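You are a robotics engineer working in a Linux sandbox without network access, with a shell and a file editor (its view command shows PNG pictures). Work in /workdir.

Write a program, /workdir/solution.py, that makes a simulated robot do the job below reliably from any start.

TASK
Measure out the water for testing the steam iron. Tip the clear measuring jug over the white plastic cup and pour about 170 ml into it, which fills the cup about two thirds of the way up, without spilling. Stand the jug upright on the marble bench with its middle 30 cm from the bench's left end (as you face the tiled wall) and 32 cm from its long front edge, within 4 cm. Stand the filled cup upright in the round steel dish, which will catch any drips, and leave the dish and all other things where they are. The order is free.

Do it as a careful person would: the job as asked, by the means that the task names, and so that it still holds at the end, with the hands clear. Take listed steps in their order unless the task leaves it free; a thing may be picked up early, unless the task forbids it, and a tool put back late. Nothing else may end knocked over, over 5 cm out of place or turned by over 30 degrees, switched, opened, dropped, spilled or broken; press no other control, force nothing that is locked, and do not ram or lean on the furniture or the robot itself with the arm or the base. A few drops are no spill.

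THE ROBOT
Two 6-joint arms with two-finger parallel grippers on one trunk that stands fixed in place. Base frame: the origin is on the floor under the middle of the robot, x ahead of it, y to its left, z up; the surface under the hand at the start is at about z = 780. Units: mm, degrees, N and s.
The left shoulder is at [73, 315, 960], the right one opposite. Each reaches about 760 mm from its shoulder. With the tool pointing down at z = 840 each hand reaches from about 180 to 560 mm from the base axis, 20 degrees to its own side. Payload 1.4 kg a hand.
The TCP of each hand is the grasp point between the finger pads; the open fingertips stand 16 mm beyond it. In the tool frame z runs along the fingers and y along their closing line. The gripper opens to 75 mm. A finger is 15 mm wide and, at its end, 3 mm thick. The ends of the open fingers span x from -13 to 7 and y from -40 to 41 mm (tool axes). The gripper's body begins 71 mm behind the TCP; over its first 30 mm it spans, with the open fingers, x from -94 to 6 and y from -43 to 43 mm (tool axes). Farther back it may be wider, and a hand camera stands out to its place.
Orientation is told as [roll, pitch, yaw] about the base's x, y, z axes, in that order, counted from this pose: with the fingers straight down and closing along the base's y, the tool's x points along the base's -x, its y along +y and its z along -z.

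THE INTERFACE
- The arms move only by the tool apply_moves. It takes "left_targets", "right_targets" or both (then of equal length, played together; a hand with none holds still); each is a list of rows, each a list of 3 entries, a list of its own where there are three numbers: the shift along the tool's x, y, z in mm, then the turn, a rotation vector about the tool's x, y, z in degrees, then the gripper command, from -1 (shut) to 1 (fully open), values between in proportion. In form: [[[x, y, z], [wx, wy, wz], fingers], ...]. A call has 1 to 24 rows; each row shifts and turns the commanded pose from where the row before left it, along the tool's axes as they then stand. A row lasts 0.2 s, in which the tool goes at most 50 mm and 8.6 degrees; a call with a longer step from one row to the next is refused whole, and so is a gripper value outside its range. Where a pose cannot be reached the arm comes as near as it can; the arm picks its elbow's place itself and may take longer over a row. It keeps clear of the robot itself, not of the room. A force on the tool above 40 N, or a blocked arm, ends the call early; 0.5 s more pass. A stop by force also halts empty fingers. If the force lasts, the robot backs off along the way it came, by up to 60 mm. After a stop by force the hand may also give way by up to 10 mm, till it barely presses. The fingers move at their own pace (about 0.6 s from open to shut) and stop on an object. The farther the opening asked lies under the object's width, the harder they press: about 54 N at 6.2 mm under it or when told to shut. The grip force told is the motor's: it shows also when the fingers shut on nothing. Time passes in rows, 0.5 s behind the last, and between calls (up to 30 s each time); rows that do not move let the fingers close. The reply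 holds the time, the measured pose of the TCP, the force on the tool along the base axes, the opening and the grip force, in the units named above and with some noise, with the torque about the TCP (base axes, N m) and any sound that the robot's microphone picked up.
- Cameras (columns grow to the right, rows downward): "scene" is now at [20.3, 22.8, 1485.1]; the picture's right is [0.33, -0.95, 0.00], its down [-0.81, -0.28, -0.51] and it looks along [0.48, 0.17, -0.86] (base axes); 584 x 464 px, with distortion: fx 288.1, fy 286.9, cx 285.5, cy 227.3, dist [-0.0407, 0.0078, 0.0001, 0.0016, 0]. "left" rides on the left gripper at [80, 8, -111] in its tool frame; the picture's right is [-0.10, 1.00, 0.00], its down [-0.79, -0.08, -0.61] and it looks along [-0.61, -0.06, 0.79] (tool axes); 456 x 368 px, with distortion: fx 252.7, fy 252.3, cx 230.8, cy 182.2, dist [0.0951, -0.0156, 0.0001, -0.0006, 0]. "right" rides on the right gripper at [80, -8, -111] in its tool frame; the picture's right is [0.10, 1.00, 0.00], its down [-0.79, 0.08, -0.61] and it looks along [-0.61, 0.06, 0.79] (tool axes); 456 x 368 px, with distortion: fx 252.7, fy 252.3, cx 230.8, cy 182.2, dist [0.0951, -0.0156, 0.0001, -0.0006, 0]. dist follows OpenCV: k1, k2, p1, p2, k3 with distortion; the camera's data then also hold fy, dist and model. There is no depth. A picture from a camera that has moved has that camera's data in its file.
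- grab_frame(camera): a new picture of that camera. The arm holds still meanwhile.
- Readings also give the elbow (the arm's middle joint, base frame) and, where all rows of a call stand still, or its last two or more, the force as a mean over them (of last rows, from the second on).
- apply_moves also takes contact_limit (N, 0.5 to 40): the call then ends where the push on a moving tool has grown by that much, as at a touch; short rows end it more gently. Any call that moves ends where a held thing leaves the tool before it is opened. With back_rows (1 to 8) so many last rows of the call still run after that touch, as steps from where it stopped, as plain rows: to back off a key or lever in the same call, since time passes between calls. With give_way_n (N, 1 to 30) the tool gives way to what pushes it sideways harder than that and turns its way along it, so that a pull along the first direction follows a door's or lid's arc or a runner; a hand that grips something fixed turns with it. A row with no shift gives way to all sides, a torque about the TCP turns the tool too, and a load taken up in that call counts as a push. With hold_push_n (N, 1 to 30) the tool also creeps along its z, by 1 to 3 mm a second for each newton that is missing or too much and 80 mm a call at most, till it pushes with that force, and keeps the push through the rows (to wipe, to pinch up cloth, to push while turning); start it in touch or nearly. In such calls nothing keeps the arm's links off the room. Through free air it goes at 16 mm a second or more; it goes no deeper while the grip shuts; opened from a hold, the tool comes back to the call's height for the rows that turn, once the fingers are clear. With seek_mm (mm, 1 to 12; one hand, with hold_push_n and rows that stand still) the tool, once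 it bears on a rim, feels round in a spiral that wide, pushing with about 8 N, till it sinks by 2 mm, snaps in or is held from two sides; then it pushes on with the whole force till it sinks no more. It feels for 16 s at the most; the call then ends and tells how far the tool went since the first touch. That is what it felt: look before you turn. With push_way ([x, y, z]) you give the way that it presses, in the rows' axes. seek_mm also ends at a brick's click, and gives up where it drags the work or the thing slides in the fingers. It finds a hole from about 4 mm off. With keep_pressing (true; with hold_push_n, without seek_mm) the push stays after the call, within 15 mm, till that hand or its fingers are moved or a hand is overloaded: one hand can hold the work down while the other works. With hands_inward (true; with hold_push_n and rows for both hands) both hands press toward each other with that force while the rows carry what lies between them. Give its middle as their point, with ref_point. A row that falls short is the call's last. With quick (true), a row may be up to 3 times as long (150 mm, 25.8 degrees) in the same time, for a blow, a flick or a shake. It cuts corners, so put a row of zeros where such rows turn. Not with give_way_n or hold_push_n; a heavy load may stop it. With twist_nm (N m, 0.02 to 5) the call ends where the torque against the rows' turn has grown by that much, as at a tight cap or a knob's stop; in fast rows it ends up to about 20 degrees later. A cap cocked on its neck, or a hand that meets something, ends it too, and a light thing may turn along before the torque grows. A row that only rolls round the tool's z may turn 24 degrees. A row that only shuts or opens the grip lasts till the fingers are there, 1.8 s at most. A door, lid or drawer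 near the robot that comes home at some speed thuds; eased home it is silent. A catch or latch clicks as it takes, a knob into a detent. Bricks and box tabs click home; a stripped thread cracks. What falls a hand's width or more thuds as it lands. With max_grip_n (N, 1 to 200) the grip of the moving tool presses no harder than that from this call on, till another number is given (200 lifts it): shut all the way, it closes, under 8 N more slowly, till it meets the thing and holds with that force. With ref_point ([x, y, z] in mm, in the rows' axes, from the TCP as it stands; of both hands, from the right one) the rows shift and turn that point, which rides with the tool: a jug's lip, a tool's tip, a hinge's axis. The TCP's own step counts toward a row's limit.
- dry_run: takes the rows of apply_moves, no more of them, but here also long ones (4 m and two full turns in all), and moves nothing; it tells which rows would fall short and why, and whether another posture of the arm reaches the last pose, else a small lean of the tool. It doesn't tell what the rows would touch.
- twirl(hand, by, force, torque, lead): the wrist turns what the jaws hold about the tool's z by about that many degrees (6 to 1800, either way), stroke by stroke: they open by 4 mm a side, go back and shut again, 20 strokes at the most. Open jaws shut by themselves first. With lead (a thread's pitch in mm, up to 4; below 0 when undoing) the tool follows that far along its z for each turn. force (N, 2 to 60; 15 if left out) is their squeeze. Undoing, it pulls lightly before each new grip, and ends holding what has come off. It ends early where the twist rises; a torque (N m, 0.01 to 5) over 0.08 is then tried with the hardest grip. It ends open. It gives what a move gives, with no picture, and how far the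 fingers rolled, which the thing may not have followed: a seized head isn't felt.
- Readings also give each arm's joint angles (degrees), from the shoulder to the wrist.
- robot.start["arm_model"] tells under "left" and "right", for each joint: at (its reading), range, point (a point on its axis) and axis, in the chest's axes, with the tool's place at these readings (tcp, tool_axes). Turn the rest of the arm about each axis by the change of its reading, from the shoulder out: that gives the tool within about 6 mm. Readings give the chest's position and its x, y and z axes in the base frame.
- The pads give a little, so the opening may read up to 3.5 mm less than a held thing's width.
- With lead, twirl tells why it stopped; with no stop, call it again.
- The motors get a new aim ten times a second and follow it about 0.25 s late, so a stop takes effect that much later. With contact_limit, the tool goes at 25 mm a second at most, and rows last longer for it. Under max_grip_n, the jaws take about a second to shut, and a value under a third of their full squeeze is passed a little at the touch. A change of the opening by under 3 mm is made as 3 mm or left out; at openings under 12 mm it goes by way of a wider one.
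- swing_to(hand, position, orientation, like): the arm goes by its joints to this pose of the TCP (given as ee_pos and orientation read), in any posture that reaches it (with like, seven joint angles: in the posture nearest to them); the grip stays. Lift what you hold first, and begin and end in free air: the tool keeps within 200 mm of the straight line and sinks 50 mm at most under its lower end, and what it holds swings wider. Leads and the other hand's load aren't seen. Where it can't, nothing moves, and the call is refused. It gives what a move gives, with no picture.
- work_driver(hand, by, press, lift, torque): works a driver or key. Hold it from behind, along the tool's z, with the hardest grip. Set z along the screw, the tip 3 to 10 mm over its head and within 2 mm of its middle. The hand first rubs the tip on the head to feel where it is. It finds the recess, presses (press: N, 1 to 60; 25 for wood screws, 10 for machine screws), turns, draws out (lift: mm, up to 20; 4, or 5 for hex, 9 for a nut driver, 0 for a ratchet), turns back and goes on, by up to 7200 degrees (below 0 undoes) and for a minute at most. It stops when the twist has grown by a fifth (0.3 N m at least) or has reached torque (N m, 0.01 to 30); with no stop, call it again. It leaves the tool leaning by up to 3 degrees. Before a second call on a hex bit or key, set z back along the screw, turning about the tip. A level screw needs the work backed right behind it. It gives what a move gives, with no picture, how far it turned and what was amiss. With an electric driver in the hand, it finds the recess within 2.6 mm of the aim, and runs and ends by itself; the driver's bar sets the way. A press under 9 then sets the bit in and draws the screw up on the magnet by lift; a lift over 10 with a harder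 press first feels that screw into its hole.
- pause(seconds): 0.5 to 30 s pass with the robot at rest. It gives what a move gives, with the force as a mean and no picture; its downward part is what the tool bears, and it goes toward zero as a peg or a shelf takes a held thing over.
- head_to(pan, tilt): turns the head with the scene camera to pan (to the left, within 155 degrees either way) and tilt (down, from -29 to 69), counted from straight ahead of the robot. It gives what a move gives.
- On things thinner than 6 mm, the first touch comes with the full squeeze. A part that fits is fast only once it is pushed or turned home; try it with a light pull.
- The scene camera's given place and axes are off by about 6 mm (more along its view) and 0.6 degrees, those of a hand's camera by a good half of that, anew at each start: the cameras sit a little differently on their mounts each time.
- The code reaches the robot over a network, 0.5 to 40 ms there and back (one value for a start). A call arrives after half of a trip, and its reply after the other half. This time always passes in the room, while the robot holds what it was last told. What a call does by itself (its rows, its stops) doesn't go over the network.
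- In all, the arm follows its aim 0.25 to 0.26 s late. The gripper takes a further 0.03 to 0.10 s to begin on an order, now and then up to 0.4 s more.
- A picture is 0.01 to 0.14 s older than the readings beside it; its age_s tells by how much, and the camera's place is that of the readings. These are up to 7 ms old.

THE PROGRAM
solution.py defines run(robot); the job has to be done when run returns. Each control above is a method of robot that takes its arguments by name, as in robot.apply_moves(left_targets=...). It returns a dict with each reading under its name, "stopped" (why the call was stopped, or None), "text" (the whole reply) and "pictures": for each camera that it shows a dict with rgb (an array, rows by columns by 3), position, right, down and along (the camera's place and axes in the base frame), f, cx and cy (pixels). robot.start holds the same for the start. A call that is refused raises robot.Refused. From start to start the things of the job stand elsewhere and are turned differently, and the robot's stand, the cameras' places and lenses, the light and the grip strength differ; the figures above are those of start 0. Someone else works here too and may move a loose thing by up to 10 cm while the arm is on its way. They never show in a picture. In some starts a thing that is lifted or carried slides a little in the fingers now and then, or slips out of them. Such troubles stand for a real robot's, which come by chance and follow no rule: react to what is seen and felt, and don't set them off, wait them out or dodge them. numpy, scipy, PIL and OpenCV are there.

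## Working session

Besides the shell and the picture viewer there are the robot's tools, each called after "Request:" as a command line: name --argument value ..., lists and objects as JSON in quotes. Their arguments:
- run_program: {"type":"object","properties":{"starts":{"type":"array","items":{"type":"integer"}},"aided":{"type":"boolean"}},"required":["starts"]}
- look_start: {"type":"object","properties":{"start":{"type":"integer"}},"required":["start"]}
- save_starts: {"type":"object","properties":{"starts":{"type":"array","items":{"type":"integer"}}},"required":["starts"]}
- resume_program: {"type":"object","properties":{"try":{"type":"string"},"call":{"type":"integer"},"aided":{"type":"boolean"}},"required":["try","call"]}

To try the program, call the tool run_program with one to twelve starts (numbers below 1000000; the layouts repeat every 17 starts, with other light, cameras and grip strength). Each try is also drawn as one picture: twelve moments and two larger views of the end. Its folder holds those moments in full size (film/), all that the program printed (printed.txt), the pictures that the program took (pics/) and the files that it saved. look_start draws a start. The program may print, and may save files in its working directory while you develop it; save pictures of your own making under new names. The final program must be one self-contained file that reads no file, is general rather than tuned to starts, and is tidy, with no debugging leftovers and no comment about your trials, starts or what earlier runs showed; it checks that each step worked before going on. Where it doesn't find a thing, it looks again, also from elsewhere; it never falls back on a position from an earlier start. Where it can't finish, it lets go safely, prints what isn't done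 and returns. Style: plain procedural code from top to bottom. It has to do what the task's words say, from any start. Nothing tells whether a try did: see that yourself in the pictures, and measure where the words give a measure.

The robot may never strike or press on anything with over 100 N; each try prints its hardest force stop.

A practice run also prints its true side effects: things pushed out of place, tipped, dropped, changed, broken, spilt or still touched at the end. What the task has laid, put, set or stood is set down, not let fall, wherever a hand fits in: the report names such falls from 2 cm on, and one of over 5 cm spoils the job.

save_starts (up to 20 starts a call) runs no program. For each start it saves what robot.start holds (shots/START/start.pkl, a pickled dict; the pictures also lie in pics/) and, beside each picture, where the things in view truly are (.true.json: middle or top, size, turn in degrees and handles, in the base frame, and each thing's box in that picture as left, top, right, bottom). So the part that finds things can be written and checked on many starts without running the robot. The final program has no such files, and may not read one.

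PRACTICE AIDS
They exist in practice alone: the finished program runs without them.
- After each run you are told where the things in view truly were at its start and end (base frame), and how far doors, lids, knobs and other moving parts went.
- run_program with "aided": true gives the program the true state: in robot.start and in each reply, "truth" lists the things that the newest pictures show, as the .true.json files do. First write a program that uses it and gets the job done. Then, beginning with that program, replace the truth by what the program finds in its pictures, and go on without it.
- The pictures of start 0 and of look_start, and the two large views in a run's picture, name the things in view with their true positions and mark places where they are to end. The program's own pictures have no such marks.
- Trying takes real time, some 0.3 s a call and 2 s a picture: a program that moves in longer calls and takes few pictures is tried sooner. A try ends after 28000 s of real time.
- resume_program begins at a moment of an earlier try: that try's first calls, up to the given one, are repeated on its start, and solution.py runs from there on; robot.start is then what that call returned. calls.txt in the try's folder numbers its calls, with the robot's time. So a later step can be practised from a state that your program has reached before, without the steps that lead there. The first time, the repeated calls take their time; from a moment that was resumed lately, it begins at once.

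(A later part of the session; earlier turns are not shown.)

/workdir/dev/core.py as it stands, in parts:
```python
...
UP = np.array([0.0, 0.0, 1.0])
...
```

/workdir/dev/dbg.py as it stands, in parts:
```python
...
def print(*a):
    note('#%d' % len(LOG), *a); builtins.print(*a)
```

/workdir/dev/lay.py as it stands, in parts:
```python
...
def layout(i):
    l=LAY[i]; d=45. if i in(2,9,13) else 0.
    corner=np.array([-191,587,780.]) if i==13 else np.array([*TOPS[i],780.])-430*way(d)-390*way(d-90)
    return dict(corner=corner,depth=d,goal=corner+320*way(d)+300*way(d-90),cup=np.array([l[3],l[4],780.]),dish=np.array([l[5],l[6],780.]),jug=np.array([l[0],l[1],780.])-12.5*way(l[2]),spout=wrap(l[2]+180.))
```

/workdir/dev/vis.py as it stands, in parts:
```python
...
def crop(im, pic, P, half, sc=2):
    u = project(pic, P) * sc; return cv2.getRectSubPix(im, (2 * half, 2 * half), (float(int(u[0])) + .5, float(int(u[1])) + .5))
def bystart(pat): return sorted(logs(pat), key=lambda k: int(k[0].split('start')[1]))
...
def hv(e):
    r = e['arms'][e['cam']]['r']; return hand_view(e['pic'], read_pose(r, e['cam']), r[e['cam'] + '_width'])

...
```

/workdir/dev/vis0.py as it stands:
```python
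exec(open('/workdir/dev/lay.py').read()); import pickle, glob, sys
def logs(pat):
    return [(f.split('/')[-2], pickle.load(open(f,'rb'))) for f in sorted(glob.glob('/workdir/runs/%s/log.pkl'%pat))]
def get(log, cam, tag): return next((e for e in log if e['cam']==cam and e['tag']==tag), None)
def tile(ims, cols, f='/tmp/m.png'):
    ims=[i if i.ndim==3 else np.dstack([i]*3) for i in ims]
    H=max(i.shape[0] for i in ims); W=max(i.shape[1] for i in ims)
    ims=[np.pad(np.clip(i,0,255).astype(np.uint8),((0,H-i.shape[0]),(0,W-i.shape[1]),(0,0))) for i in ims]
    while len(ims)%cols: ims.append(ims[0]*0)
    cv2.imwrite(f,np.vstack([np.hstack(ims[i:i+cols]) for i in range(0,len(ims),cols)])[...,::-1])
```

```bash
cd /workdir/dev; for r in 047_start16 047_start14 047_start11; do echo $r; grep -E "tilt" ../runs/$r/dbg.txt | cut -c1-150; done
```

```text
047_start16
wl 0.17 wl 0.21 t 77.2 tilt 42.1 meas 41.8 vol 0 rate 1    jug 0.48 cup 0.76 lip [-7.2  1.5 37. ] rot [-0.6  1.3  0.3] 
wl 0.20 t 78.2 tilt 43.5 meas 43.3 vol 0 rate 1    jug 0.43 cup 0.76 lip [-8.8  0.5 36.8] rot [-0.2  0.2 -1.2] 
wl 0.16 t 79.3 tilt 44.9 meas 44.4 vol 0 rate 1    jug 0.44 cup 0.76 lip [-8.7  7.2 37. ] rot [-0.5 -1.4  1.7] 
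wl 0.19 t 80.3 tilt 46.3 meas 45.8 vol 0 rate 1    jug 0.41 cup 0.75 lip [-7.3  5.9 34.6] rot [-0.1 -1.5  1.3] 
wl 0.21 t 81.4 tilt 47.7 meas 47.4 vol 0 rate 1    jug 0.41 cup 0.75 lip [-6.6 -1.5 38.4] rot [-1.3  1.   1.6] 
wl 0.17 t 82.5 tilt 49.1 meas 48.7 vol 0 rate 1    jug 0.38 cup 0.71 lip [-3.3 -3.  40. ] rot [ 0.3 -0.   1.4] 
wl 0.61 t 83.6 tilt 50.5 meas 50.1 vol 74 rate 30    jug 0.40 cup 0.72 lip [-8.2  5.5 37. ] rot [ 0.6 -1.3  3.1] 
wl 0.65 t 84.7 tilt 51.5 meas 51.0 vol 98 rate 30    jug 0.37 cup 0.71 lip [-5.4  1.9 37.3] rot [ 0.5 -1.7  2.4] 
wl 0.55 t 85.9 tilt 52.2 meas 51.8 vol 130 rate 24 sleep 1.03 wl 0.90 
047_start14
wl 0.21 wl 0.23 t 72.7 tilt 42.7 meas 41.9 vol 0 rate 1    jug 0.50 cup 0.76 lip [-4.8 -2.4 41.1] rot [-0.5  0.3 -0.6] 
wl 0.22 t 73.7 tilt 44.1 meas 43.4 vol 0 rate 1    jug 0.52 cup 0.75 lip [-5.8 -1.8 38.9] rot [-0.2 -0.  -0.5] 
wl 0.21 t 74.8 tilt 45.5 meas 45.2 vol 0 rate 1    jug 0.52 cup 0.74 lip [-5.5 -0.5 37.6] rot [-0.2 -0.1 -0.5] 
wl 0.22 t 75.8 tilt 46.9 meas 46.3 vol 0 rate 1    jug 0.49 cup 0.74 lip [-6.1 -0.5 35.7] rot [ 0.1 -0.2 -0.3] 
wl 0.18 t 76.8 tilt 48.3 meas 48.2 vol 0 rate 1    jug 0.48 cup 0.74 lip [-7.5 -1.5 31.4] rot [ 0.  -0.2 -0.7] 
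wl 0.21 t 77.8 tilt 49.7 meas 49.9 vol 0 rate 1    jug 0.47 cup 0.73 lip [-6.2 -1.9 33.5] rot [-1.1 -0.8 -0.9] 
wl 0.62 t 78.9 tilt 51.1 meas 50.7 vol 47 rate 22    jug 0.48 cup 0.75 lip [-10.1  -4.9  32.2] rot [ 1.4 -2.1 -0.4] 
wl 0.70 t 79.9 tilt 52.4 meas 52.0 vol 61 rate 29    jug 0.49 cup 0.71 lip [-3.7  0.  31.9] rot [-0.1 -1.6 -0.3] 
wl 0.73 t 80.9 tilt 53.6 meas 53.5 vol 81 rate 17    jug 0.49 cup 0.72 lip [-4.9  0.3 30.1] rot [ 0.3 -1.8 -0.3] 
wl 0.72 t 81.9 tilt 54.5 meas 54.2 vol 108 rate 24    jug 0.46 cup 0.72 lip [-10.4  -3.2  26.6] rot [ 0.9 -1.2 -0.6] 
wl 0.73 t 83.0 tilt 55.0 meas 54.5 vol 129 rate 23    jug 0.48 cup 0.71 lip [-9.7 -3.2 26.6] rot [ 1.9 -1.7 -0.2] 
wl 0.77 t 84.0 tilt 55.4 meas 54.9 vol 147 rate 19 sleep 0.61 wl 0.89 
047_start11
wl 0.13 wl 0.13 t 76.9 tilt 42.1 meas 42.6 vol 0 rate 1    jug 0.51 cup 0.72 lip [-9.2  1.7 40. ] rot [-0.3  0.4  1.9] 
wl 0.16 t 77.9 tilt 43.5 meas 43.6 vol 0 rate 1    jug 0.47 cup 0.71 lip [-10.4   1.5  37.3] rot [-0.5  1.6 -0.5] 
wl 0.13 t 78.9 tilt 44.9 meas 45.4 vol 0 rate 1    jug 0.53 cup 0.72 lip [-8.5  5.8 37.4] rot [1.9 0.6 3.9] 
wl 0.15 t 80.0 tilt 46.3 meas 46.5 vol 0 rate 1    jug 0.46 cup 0.70 lip [-9.4  1.2 35.8] rot [0.9 1.3 1.1] 
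wl 0.26 t 80.9 tilt 47.7 meas 47.5 vol 0 rate 1    jug 0.43 cup 0.69 lip [-8.7  1.3 33.4] rot [-0.2  1.4 -0.6] 
wl 0.52 t 81.9 tilt 49.1 meas 48.5 vol 35 rate 19    jug 0.48 cup 0.69 lip [-7.4  1.1 34.2] rot [ 0.8  0.6 -0.4] 
wl 0.53 t 83.0 tilt 50.5 meas 50.6 vol 52 rate 25    jug 0.44 cup 0.69 lip [-7.8  2.2 31.3] rot [0.7 0.2 0.2] 
wl 0.63 t 84.1 tilt 51.8 meas 51.7 vol 80 rate 20    jug 0.42 cup 0.69 lip [-5.2  0.8 42.5] rot [-0.2 -1.3  1.3] 
wl 0.67 t 85.2 tilt 52.7 meas 52.3 vol 105 rate 24    jug 0.44 cup 0.69 lip [-6.6  0.6 30.5] rot [-0.6  0.4 -0.4] 
wl 0.68 t 86.3 tilt 53.3 meas 53.9 vol 127 rate 22    jug 0.42 cup 0.68 lip [-7.  -2.2 33. ] rot [-0.1  0.9  1.5] 
wl 0.63 t 87.4 tilt 53.6 meas 53.5 vol 150 rate 21 sleep 0.35 wl 0.85 
```

```bash
cd /workdir/dev; cat > t.py <<'E'
exec(open('/workdir/dev/vis.py').read())
log = pickle.load(open('/workdir/runs/047_start11/log.pkl', 'rb'))
es = [e for e in log if e['cam'] == 'right' and 'pour' in e['tag']]
print(len(es))
tile([e['pic']['rgb'] for e in es[4:]], 4)
E
python t.py
```

```text
16
```

View /tmp/m.png

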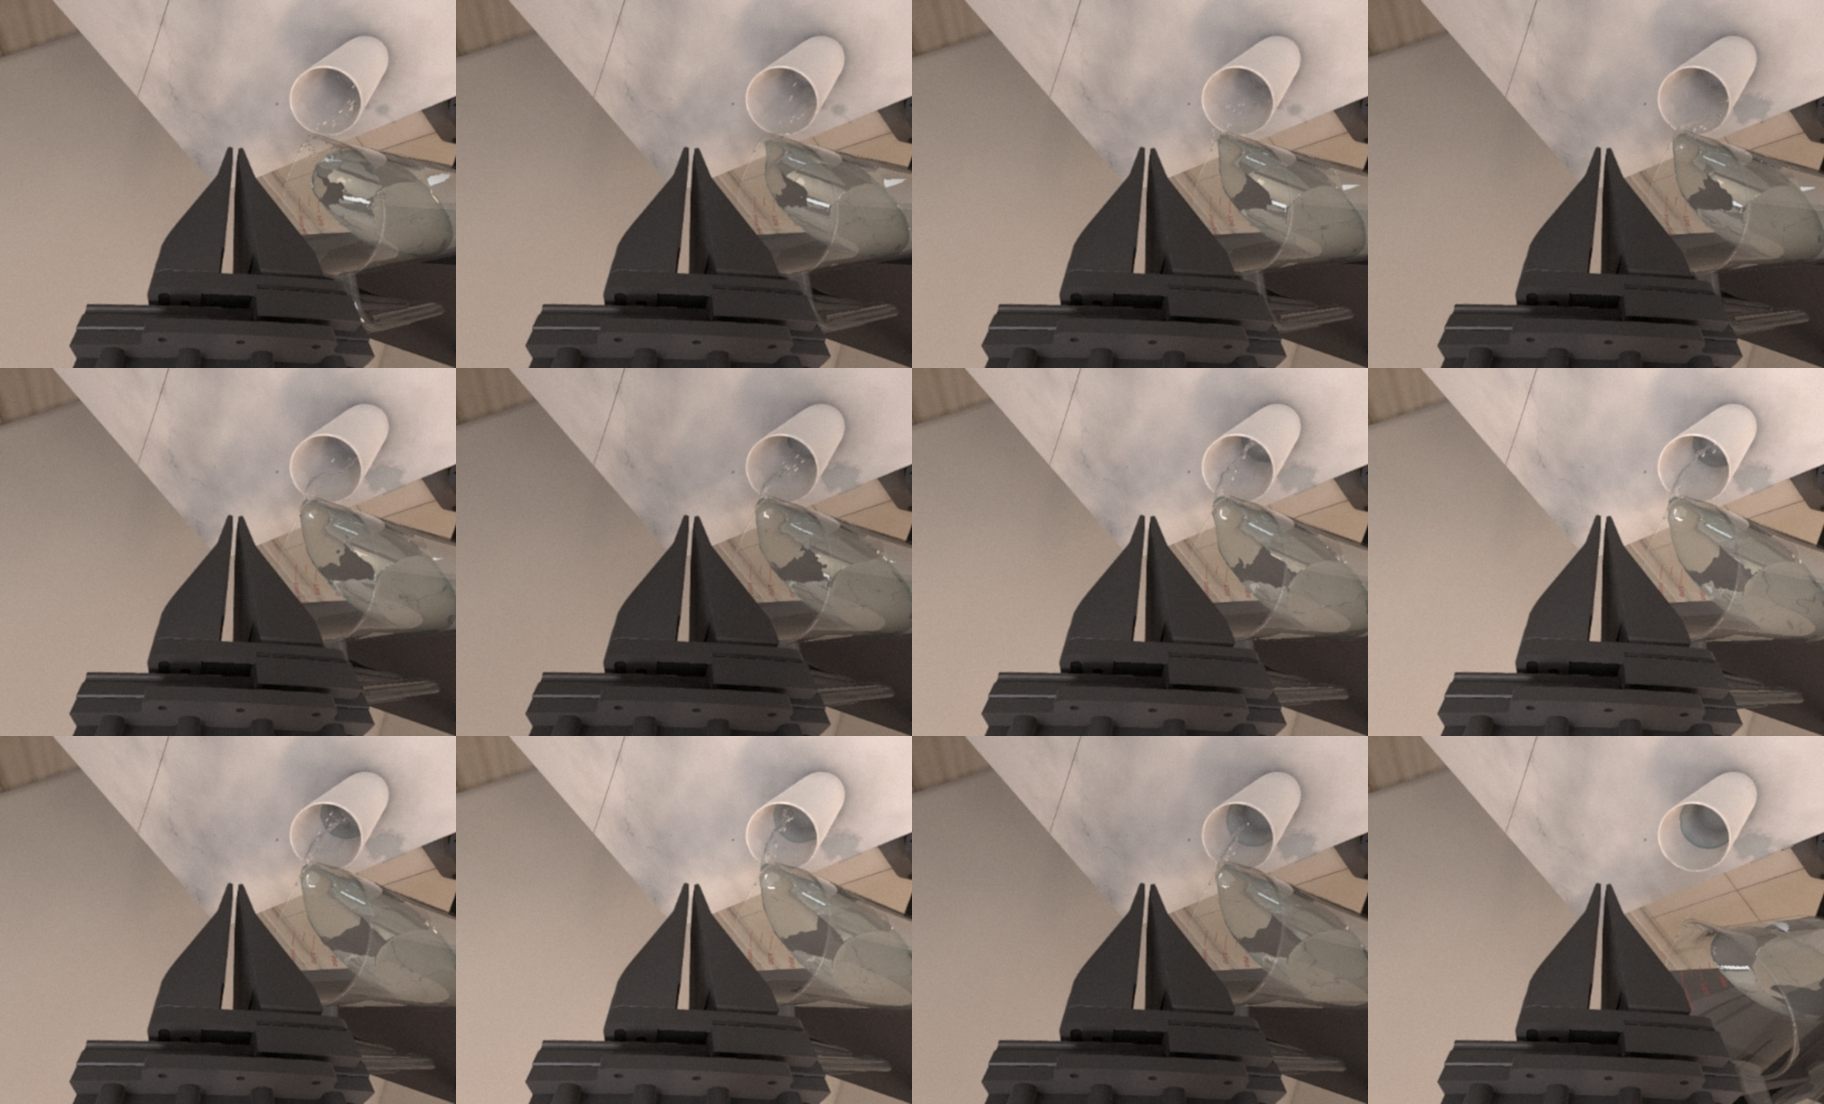

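```bash
cd /workdir/dev; cat > patch.py <<'E'
exec(open('/workdir/dev/vis.py').read())
ims=[]
for pat in sys.argv[1:]:
  for name, log in bystart(pat):
    es = [e for e in log if e['cam'] == 'right' and 'pour' in e['tag']]
    if len(es) < 6: continue
    S = layout(int(name.split('start')[1]) % 17)
    for e in (es[0], es[-1]):
        pic = hv(e)
        im = crop(pic['rgb'], pic, S['cup'] + 30 * UP, 100, 1).copy()
        cv2.putText(im, name, (2, 12), 0, 0.45, (255, 0, 0)); ims.append(im)
tile(ims, 8)
E
python patch.py '04[4567]*'
```

```text
(no output)
```

View /tmp/m.png

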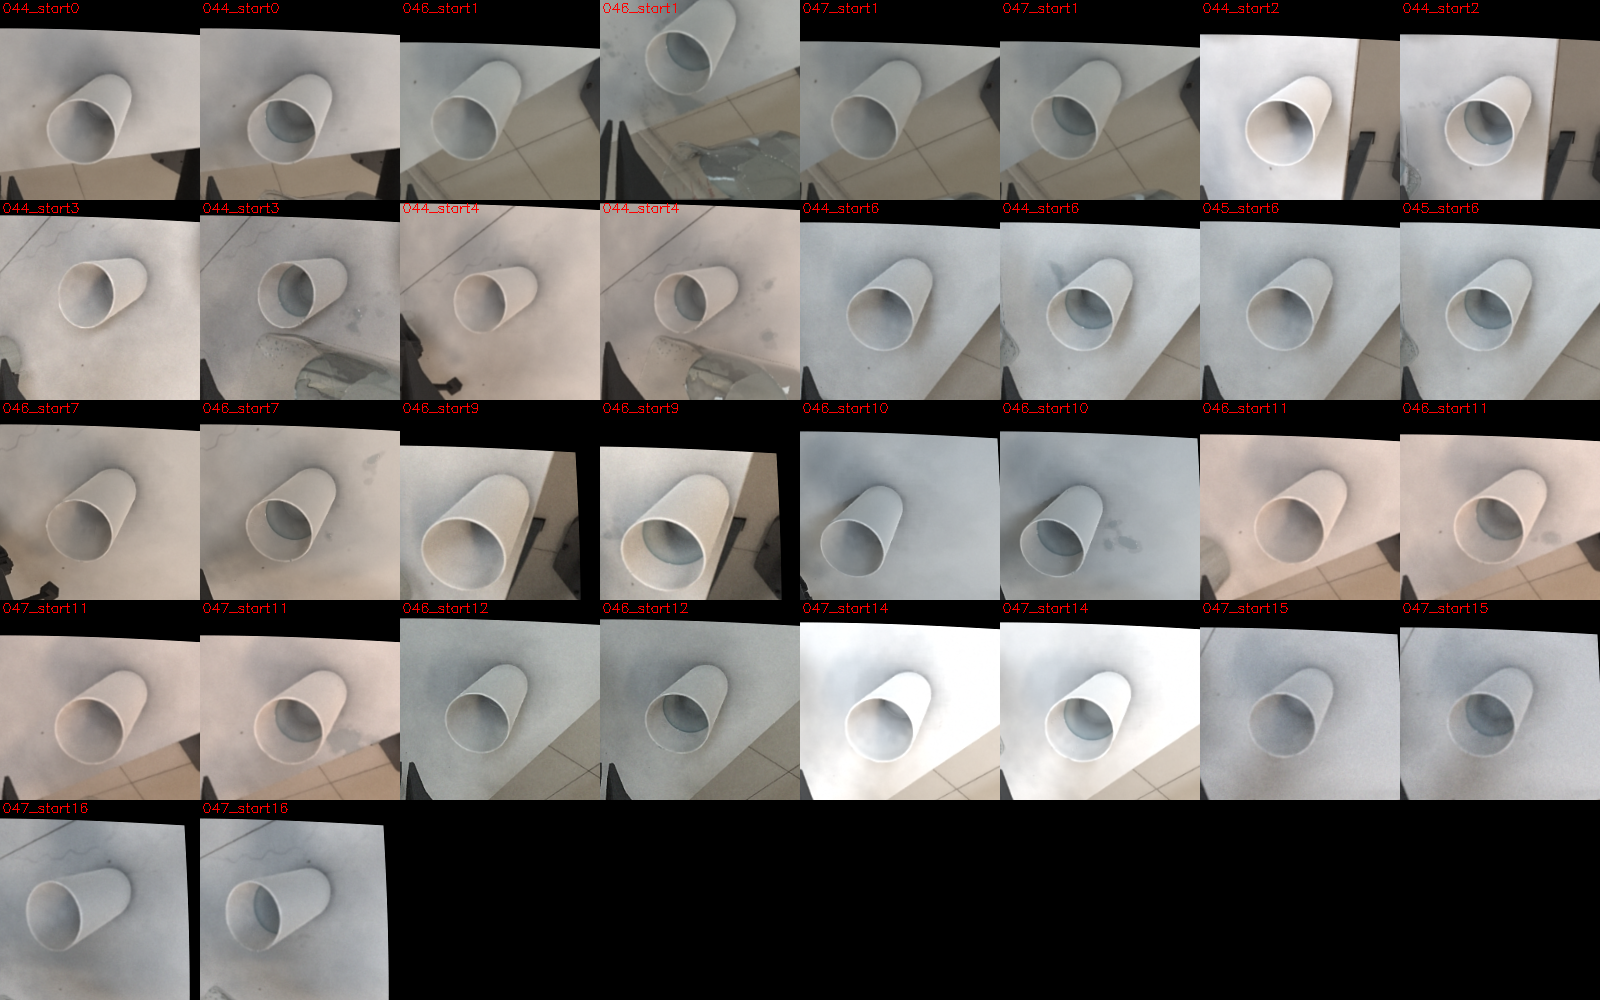

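```bash
cd /workdir/dev; cat > t.py <<'E'
exec(open('/workdir/dev/vis.py').read())
ims=[]
for r in ['047_start11','046_start10','046_start7','044_start4']:
    log = pickle.load(open('/workdir/runs/%s/log.pkl'%r, 'rb'))
    es = [e for e in log if e['cam'] == 'right' and 'pour' in e['tag']]
    S = layout(int(r.split('start')[1]) % 17)
    for e in es[1:9]:
        pic = hv(e)
        ims.append(crop(e['pic']['rgb'], pic, S['cup'] + 110 * UP, 120, 1).copy())
tile(ims, 8)
E
python t.py; grep -E "swing_to" ../runs/047_start11/replies.txt | grep -E "pour" | sed -E 's/.*(\[.[a-z_]+., .[a-z_]+., .[a-z_]+., .[a-z_]+.\]).*clock: ([0-9.]+).*/\1 \2/' | head -40
```

```text
['serve_jug', 'pour', 'carry', 'bear'] 64.8
['serve_jug', 'pour', 'carry', 'bear'] 65.6
['serve_jug', 'pour', 'carry', 'bear'] 66.4
['serve_jug', 'pour', 'carry', 'bear'] 67.3
['serve_jug', 'pour', 'carry', 'bear'] 68.1
['serve_jug', 'pour', 'carry', 'bear'] 68.9
['serve_jug', 'pour', 'carry', 'bear'] 69.7
['serve_jug', 'pour', 'carry', 'bear'] 70.5
['serve_jug', 'pour', 'carry', 'bear'] 71.3
['serve_jug', 'pour', 'tip', 'bear'] 73.3
['serve_jug', 'pour', 'tip', 'bear'] 74.5
['serve_jug', 'pour', 'tip', 'bear'] 75.8
['serve_jug', 'pour', 'tip', 'bear'] 76.9
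['serve_jug', 'pour', 'tip', 'bear'] 77.9
['serve_jug', 'pour', 'tip', 'bear'] 78.9
['serve_jug', 'pour', 'tip', 'bear'] 80.0
['serve_jug', 'pour', 'tip', 'bear'] 80.9
['serve_jug', 'pour', 'tip', 'bear'] 81.9
['serve_jug', 'pour', 'tip', 'bear'] 83.0
['serve_jug', 'pour', 'tip', 'bear'] 84.1
['serve_jug', 'pour', 'tip', 'bear'] 85.2
['serve_jug', 'pour', 'tip', 'bear'] 86.3
['serve_jug', 'pour', 'tip', 'bear'] 87.4
['serve_jug', 'pour', 'tip', 'bear'] 88.7
['serve_jug', 'pour', 'tip', 'bear'] 89.5
['serve_jug', 'pour', 'tip', 'bear'] 90.3
```

View /tmp/m.png

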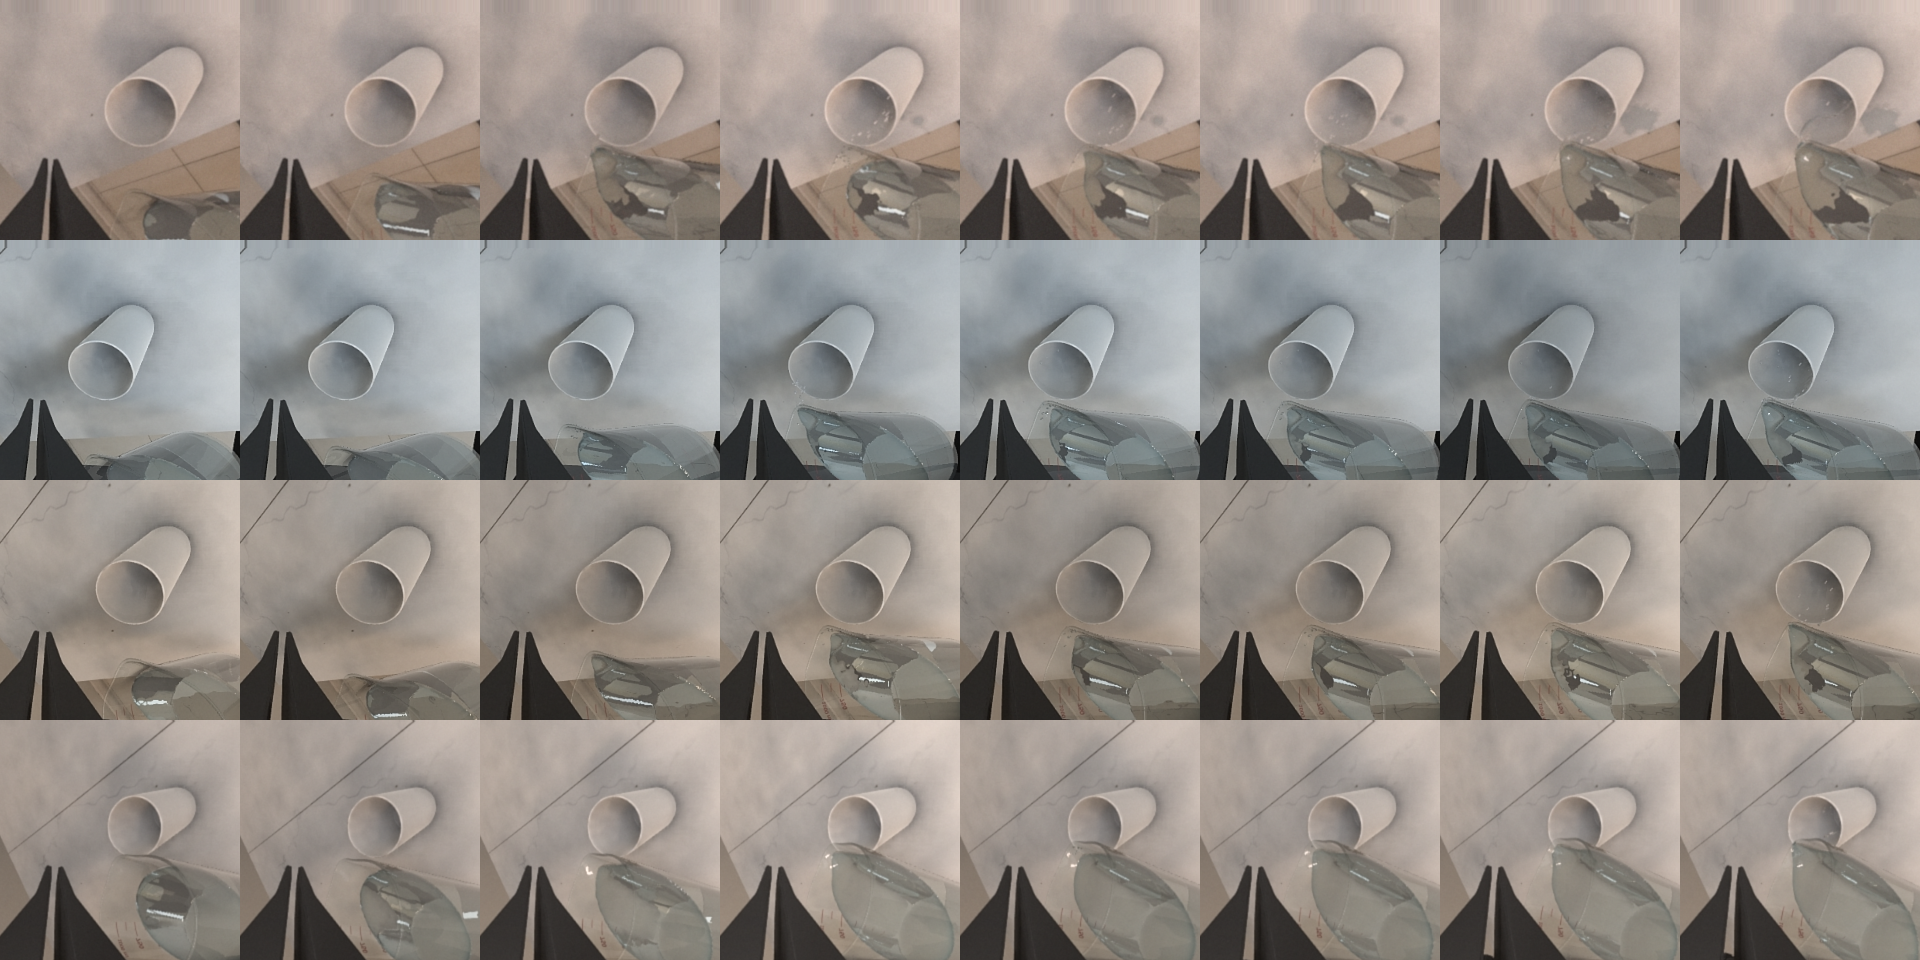

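```bash
cd /workdir/runs; for n in dish cup jug; do echo $n; for r in 04[67]_start*; do echo -n "${r#04}: "; grep "^scan $n" $r/dbg.txt | python -c "
import sys,re
o=[]
for l in sys.stdin:
    m=re.findall(r'\]\), \(?([0-9.]+)\)?, (\w+)|(None|False)',l)
    o.append('/'.join((a[:4] if a else '-') for a,b,c in m[:2]))
print(' '.join(o[:14]))"; done; done; grep "^scan" 047_start13/dbg.txt | head -8
```

```text
dish
6_start1: 0.79 0.79 0.79 0.79 0.79 0.79 0.78 0.78 0.79 0.79 0.78 0.8 0.79 0.79
6_start10: 0.82 0.82 0.82 0.82 0.63
6_start11: 0.74 0.74 0.73 0.74 0.51 0.5 0.5 0.5 - - - 0.5 0.51
6_start12: 0.83 0.83 0.83 0.83 -
6_start7: 0.76 0.76 0.76 0.75 0.76 -
6_start9: 0.83 0.84 0.83 0.83 0.52
7_start1: 0.79/- 0.78/0.78 0.79/0.78 0.79/0.78 0.77/0.77 -/0.41 0.51/0.51
7_start11: 0.74/- 0.74/0.74 0.73/0.73 0.74/0.74 0.71/0.71 -/0.39 0.54/0.54
7_start13: 0.8/- 0.8/0.79 0.8/0.79 0.8/0.8 0.79/0.79 0.78/0.77 0.79/0.78 0.79/0.79 0.79/0.79 0.8/0.79 0.79/0.79
7_start14: 0.79/- 0.78/0.76 0.77/0.76 0.79/0.77 -/0.3 -/0.42 -/0.43
7_start15: 0.82/- 0.81/0.81 0.81/0.81 0.81/0.81 0.81/0.81 0.81/0.81 0.81/0.81 0.81/0.81 0.82/0.81 0.81/0.81 -/- 0.81/0.81 -/- 0.81/0.81
7_start16: 0.78/- 0.79/0.78 0.78/0.78 0.78/0.78 -/- 0.78/0.78 -/- 0.78/0.78 -/- 0.78/0.78 -/- 0.78/0.78 -/- 0.78/0.78
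cup
6_start1: 0.5 0.5 0.5 0.49 0.5 0.5 0.5 0.5 0.49 0.56 0.56 0.54 0.44 0.55
6_start10: 0.52 0.55 - 0.49 0.48
6_start11: 0.48 0.48 0.44 0.47 0.41 0.38 0.37 0.36 0.37 0.37 0.38 0.37 0.37
6_start12: 0.53 0.53 0.52 0.5 0.59
6_start7: 0.56 0.56 0.58 - 0.54 -
6_start9: 0.53 0.53 0.54 0.53 0.52
7_start1: 0.5/- 0.5/0.5 0.47/0.47 0.49/0.49 -/0.53
7_start11: 0.48/- 0.49/0.49 0.41/- 0.48/0.47 -/0.56
7_start13: 0.5/- 0.51/0.5 -/- -/- -/- -/- -/- -/- -/- -/- -/- -/- -/- -/-
7_start14: 0.62/- 0.61/0.61 0.6/0.6 0.61/0.61 0.62/0.62
7_start15: 0.46/- 0.45/- 0.45/0.45 0.45/0.45 0.45/0.45 0.46/0.46 0.46/0.46 0.46/0.46 0.46/0.46 0.43/- 0.43/- 0.43/- 0.43/- 0.42/-
7_start16: 0.51/- 0.51/0.51 -/- 0.5/0.5 0.49/0.49 0.47/0.47 0.5/0.5 0.51/0.51 0.49/0.49 0.48/0.48 0.52/0.52 0.51/0.52 0.47/0.51
jug
6_start1:           
6_start10:   
6_start11:           
6_start12:   
6_start7:    
6_start9:   
7_start1: 0.54/- 0.54/- 0.54/0.54
7_start11: 0.53/- 0.5/0.49 0.5/0.49
7_start13: 0.38/- 0.4/- 0.39/0.46 0.39/0.49 0.38/0.48 0.38/0.49 0.39/0.48 0.38/0.46 0.38/0.48 -/0.46 0.38/0.47
7_start14: 0.42/- 0.48/- 0.47/-
7_start15: 0.44/- 0.44/- 0.48/0.47 0.47/0.46 0.48/0.47 0.49/0.49 0.49/0.49 0.49/0.49 0.48/0.47 0.49/0.49 0.47/0.47
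7_start16: 0.51/- 0.52/0.52 0.54/0.54 0.52/0.52 0.51/0.51 0.52/0.52 0.51/0.52 0.51/0.51 0.52/0.52 0.52/0.52 0.52/0.52
scan dish [(([449.3, 148.9, 780.9]), (0.8), None), False]
scan cup [(([270.1, 204.3, 779. ]), (0.5), None), False]
scan jug [(([379.8, 130.3, 780.8]), (0.38), 87), False]
scan dish [(([449.6, 148.9, 780.6]), (0.8), None), (([449.9, 149.1, 780. ]), (0.79), None)]
scan cup [(([270.6, 204.7, 778.8]), (0.51), None), (([270. , 204.4, 780. ]), (0.5), None)]
scan jug [(([379. , 132.1, 781.6]), (0.4), 121), None]
scan dish [(([449.6, 148.9, 780.6]), (0.8), None), (([449.9, 149.1, 780. ]), (0.79), None)]
scan cup [None, None]
```

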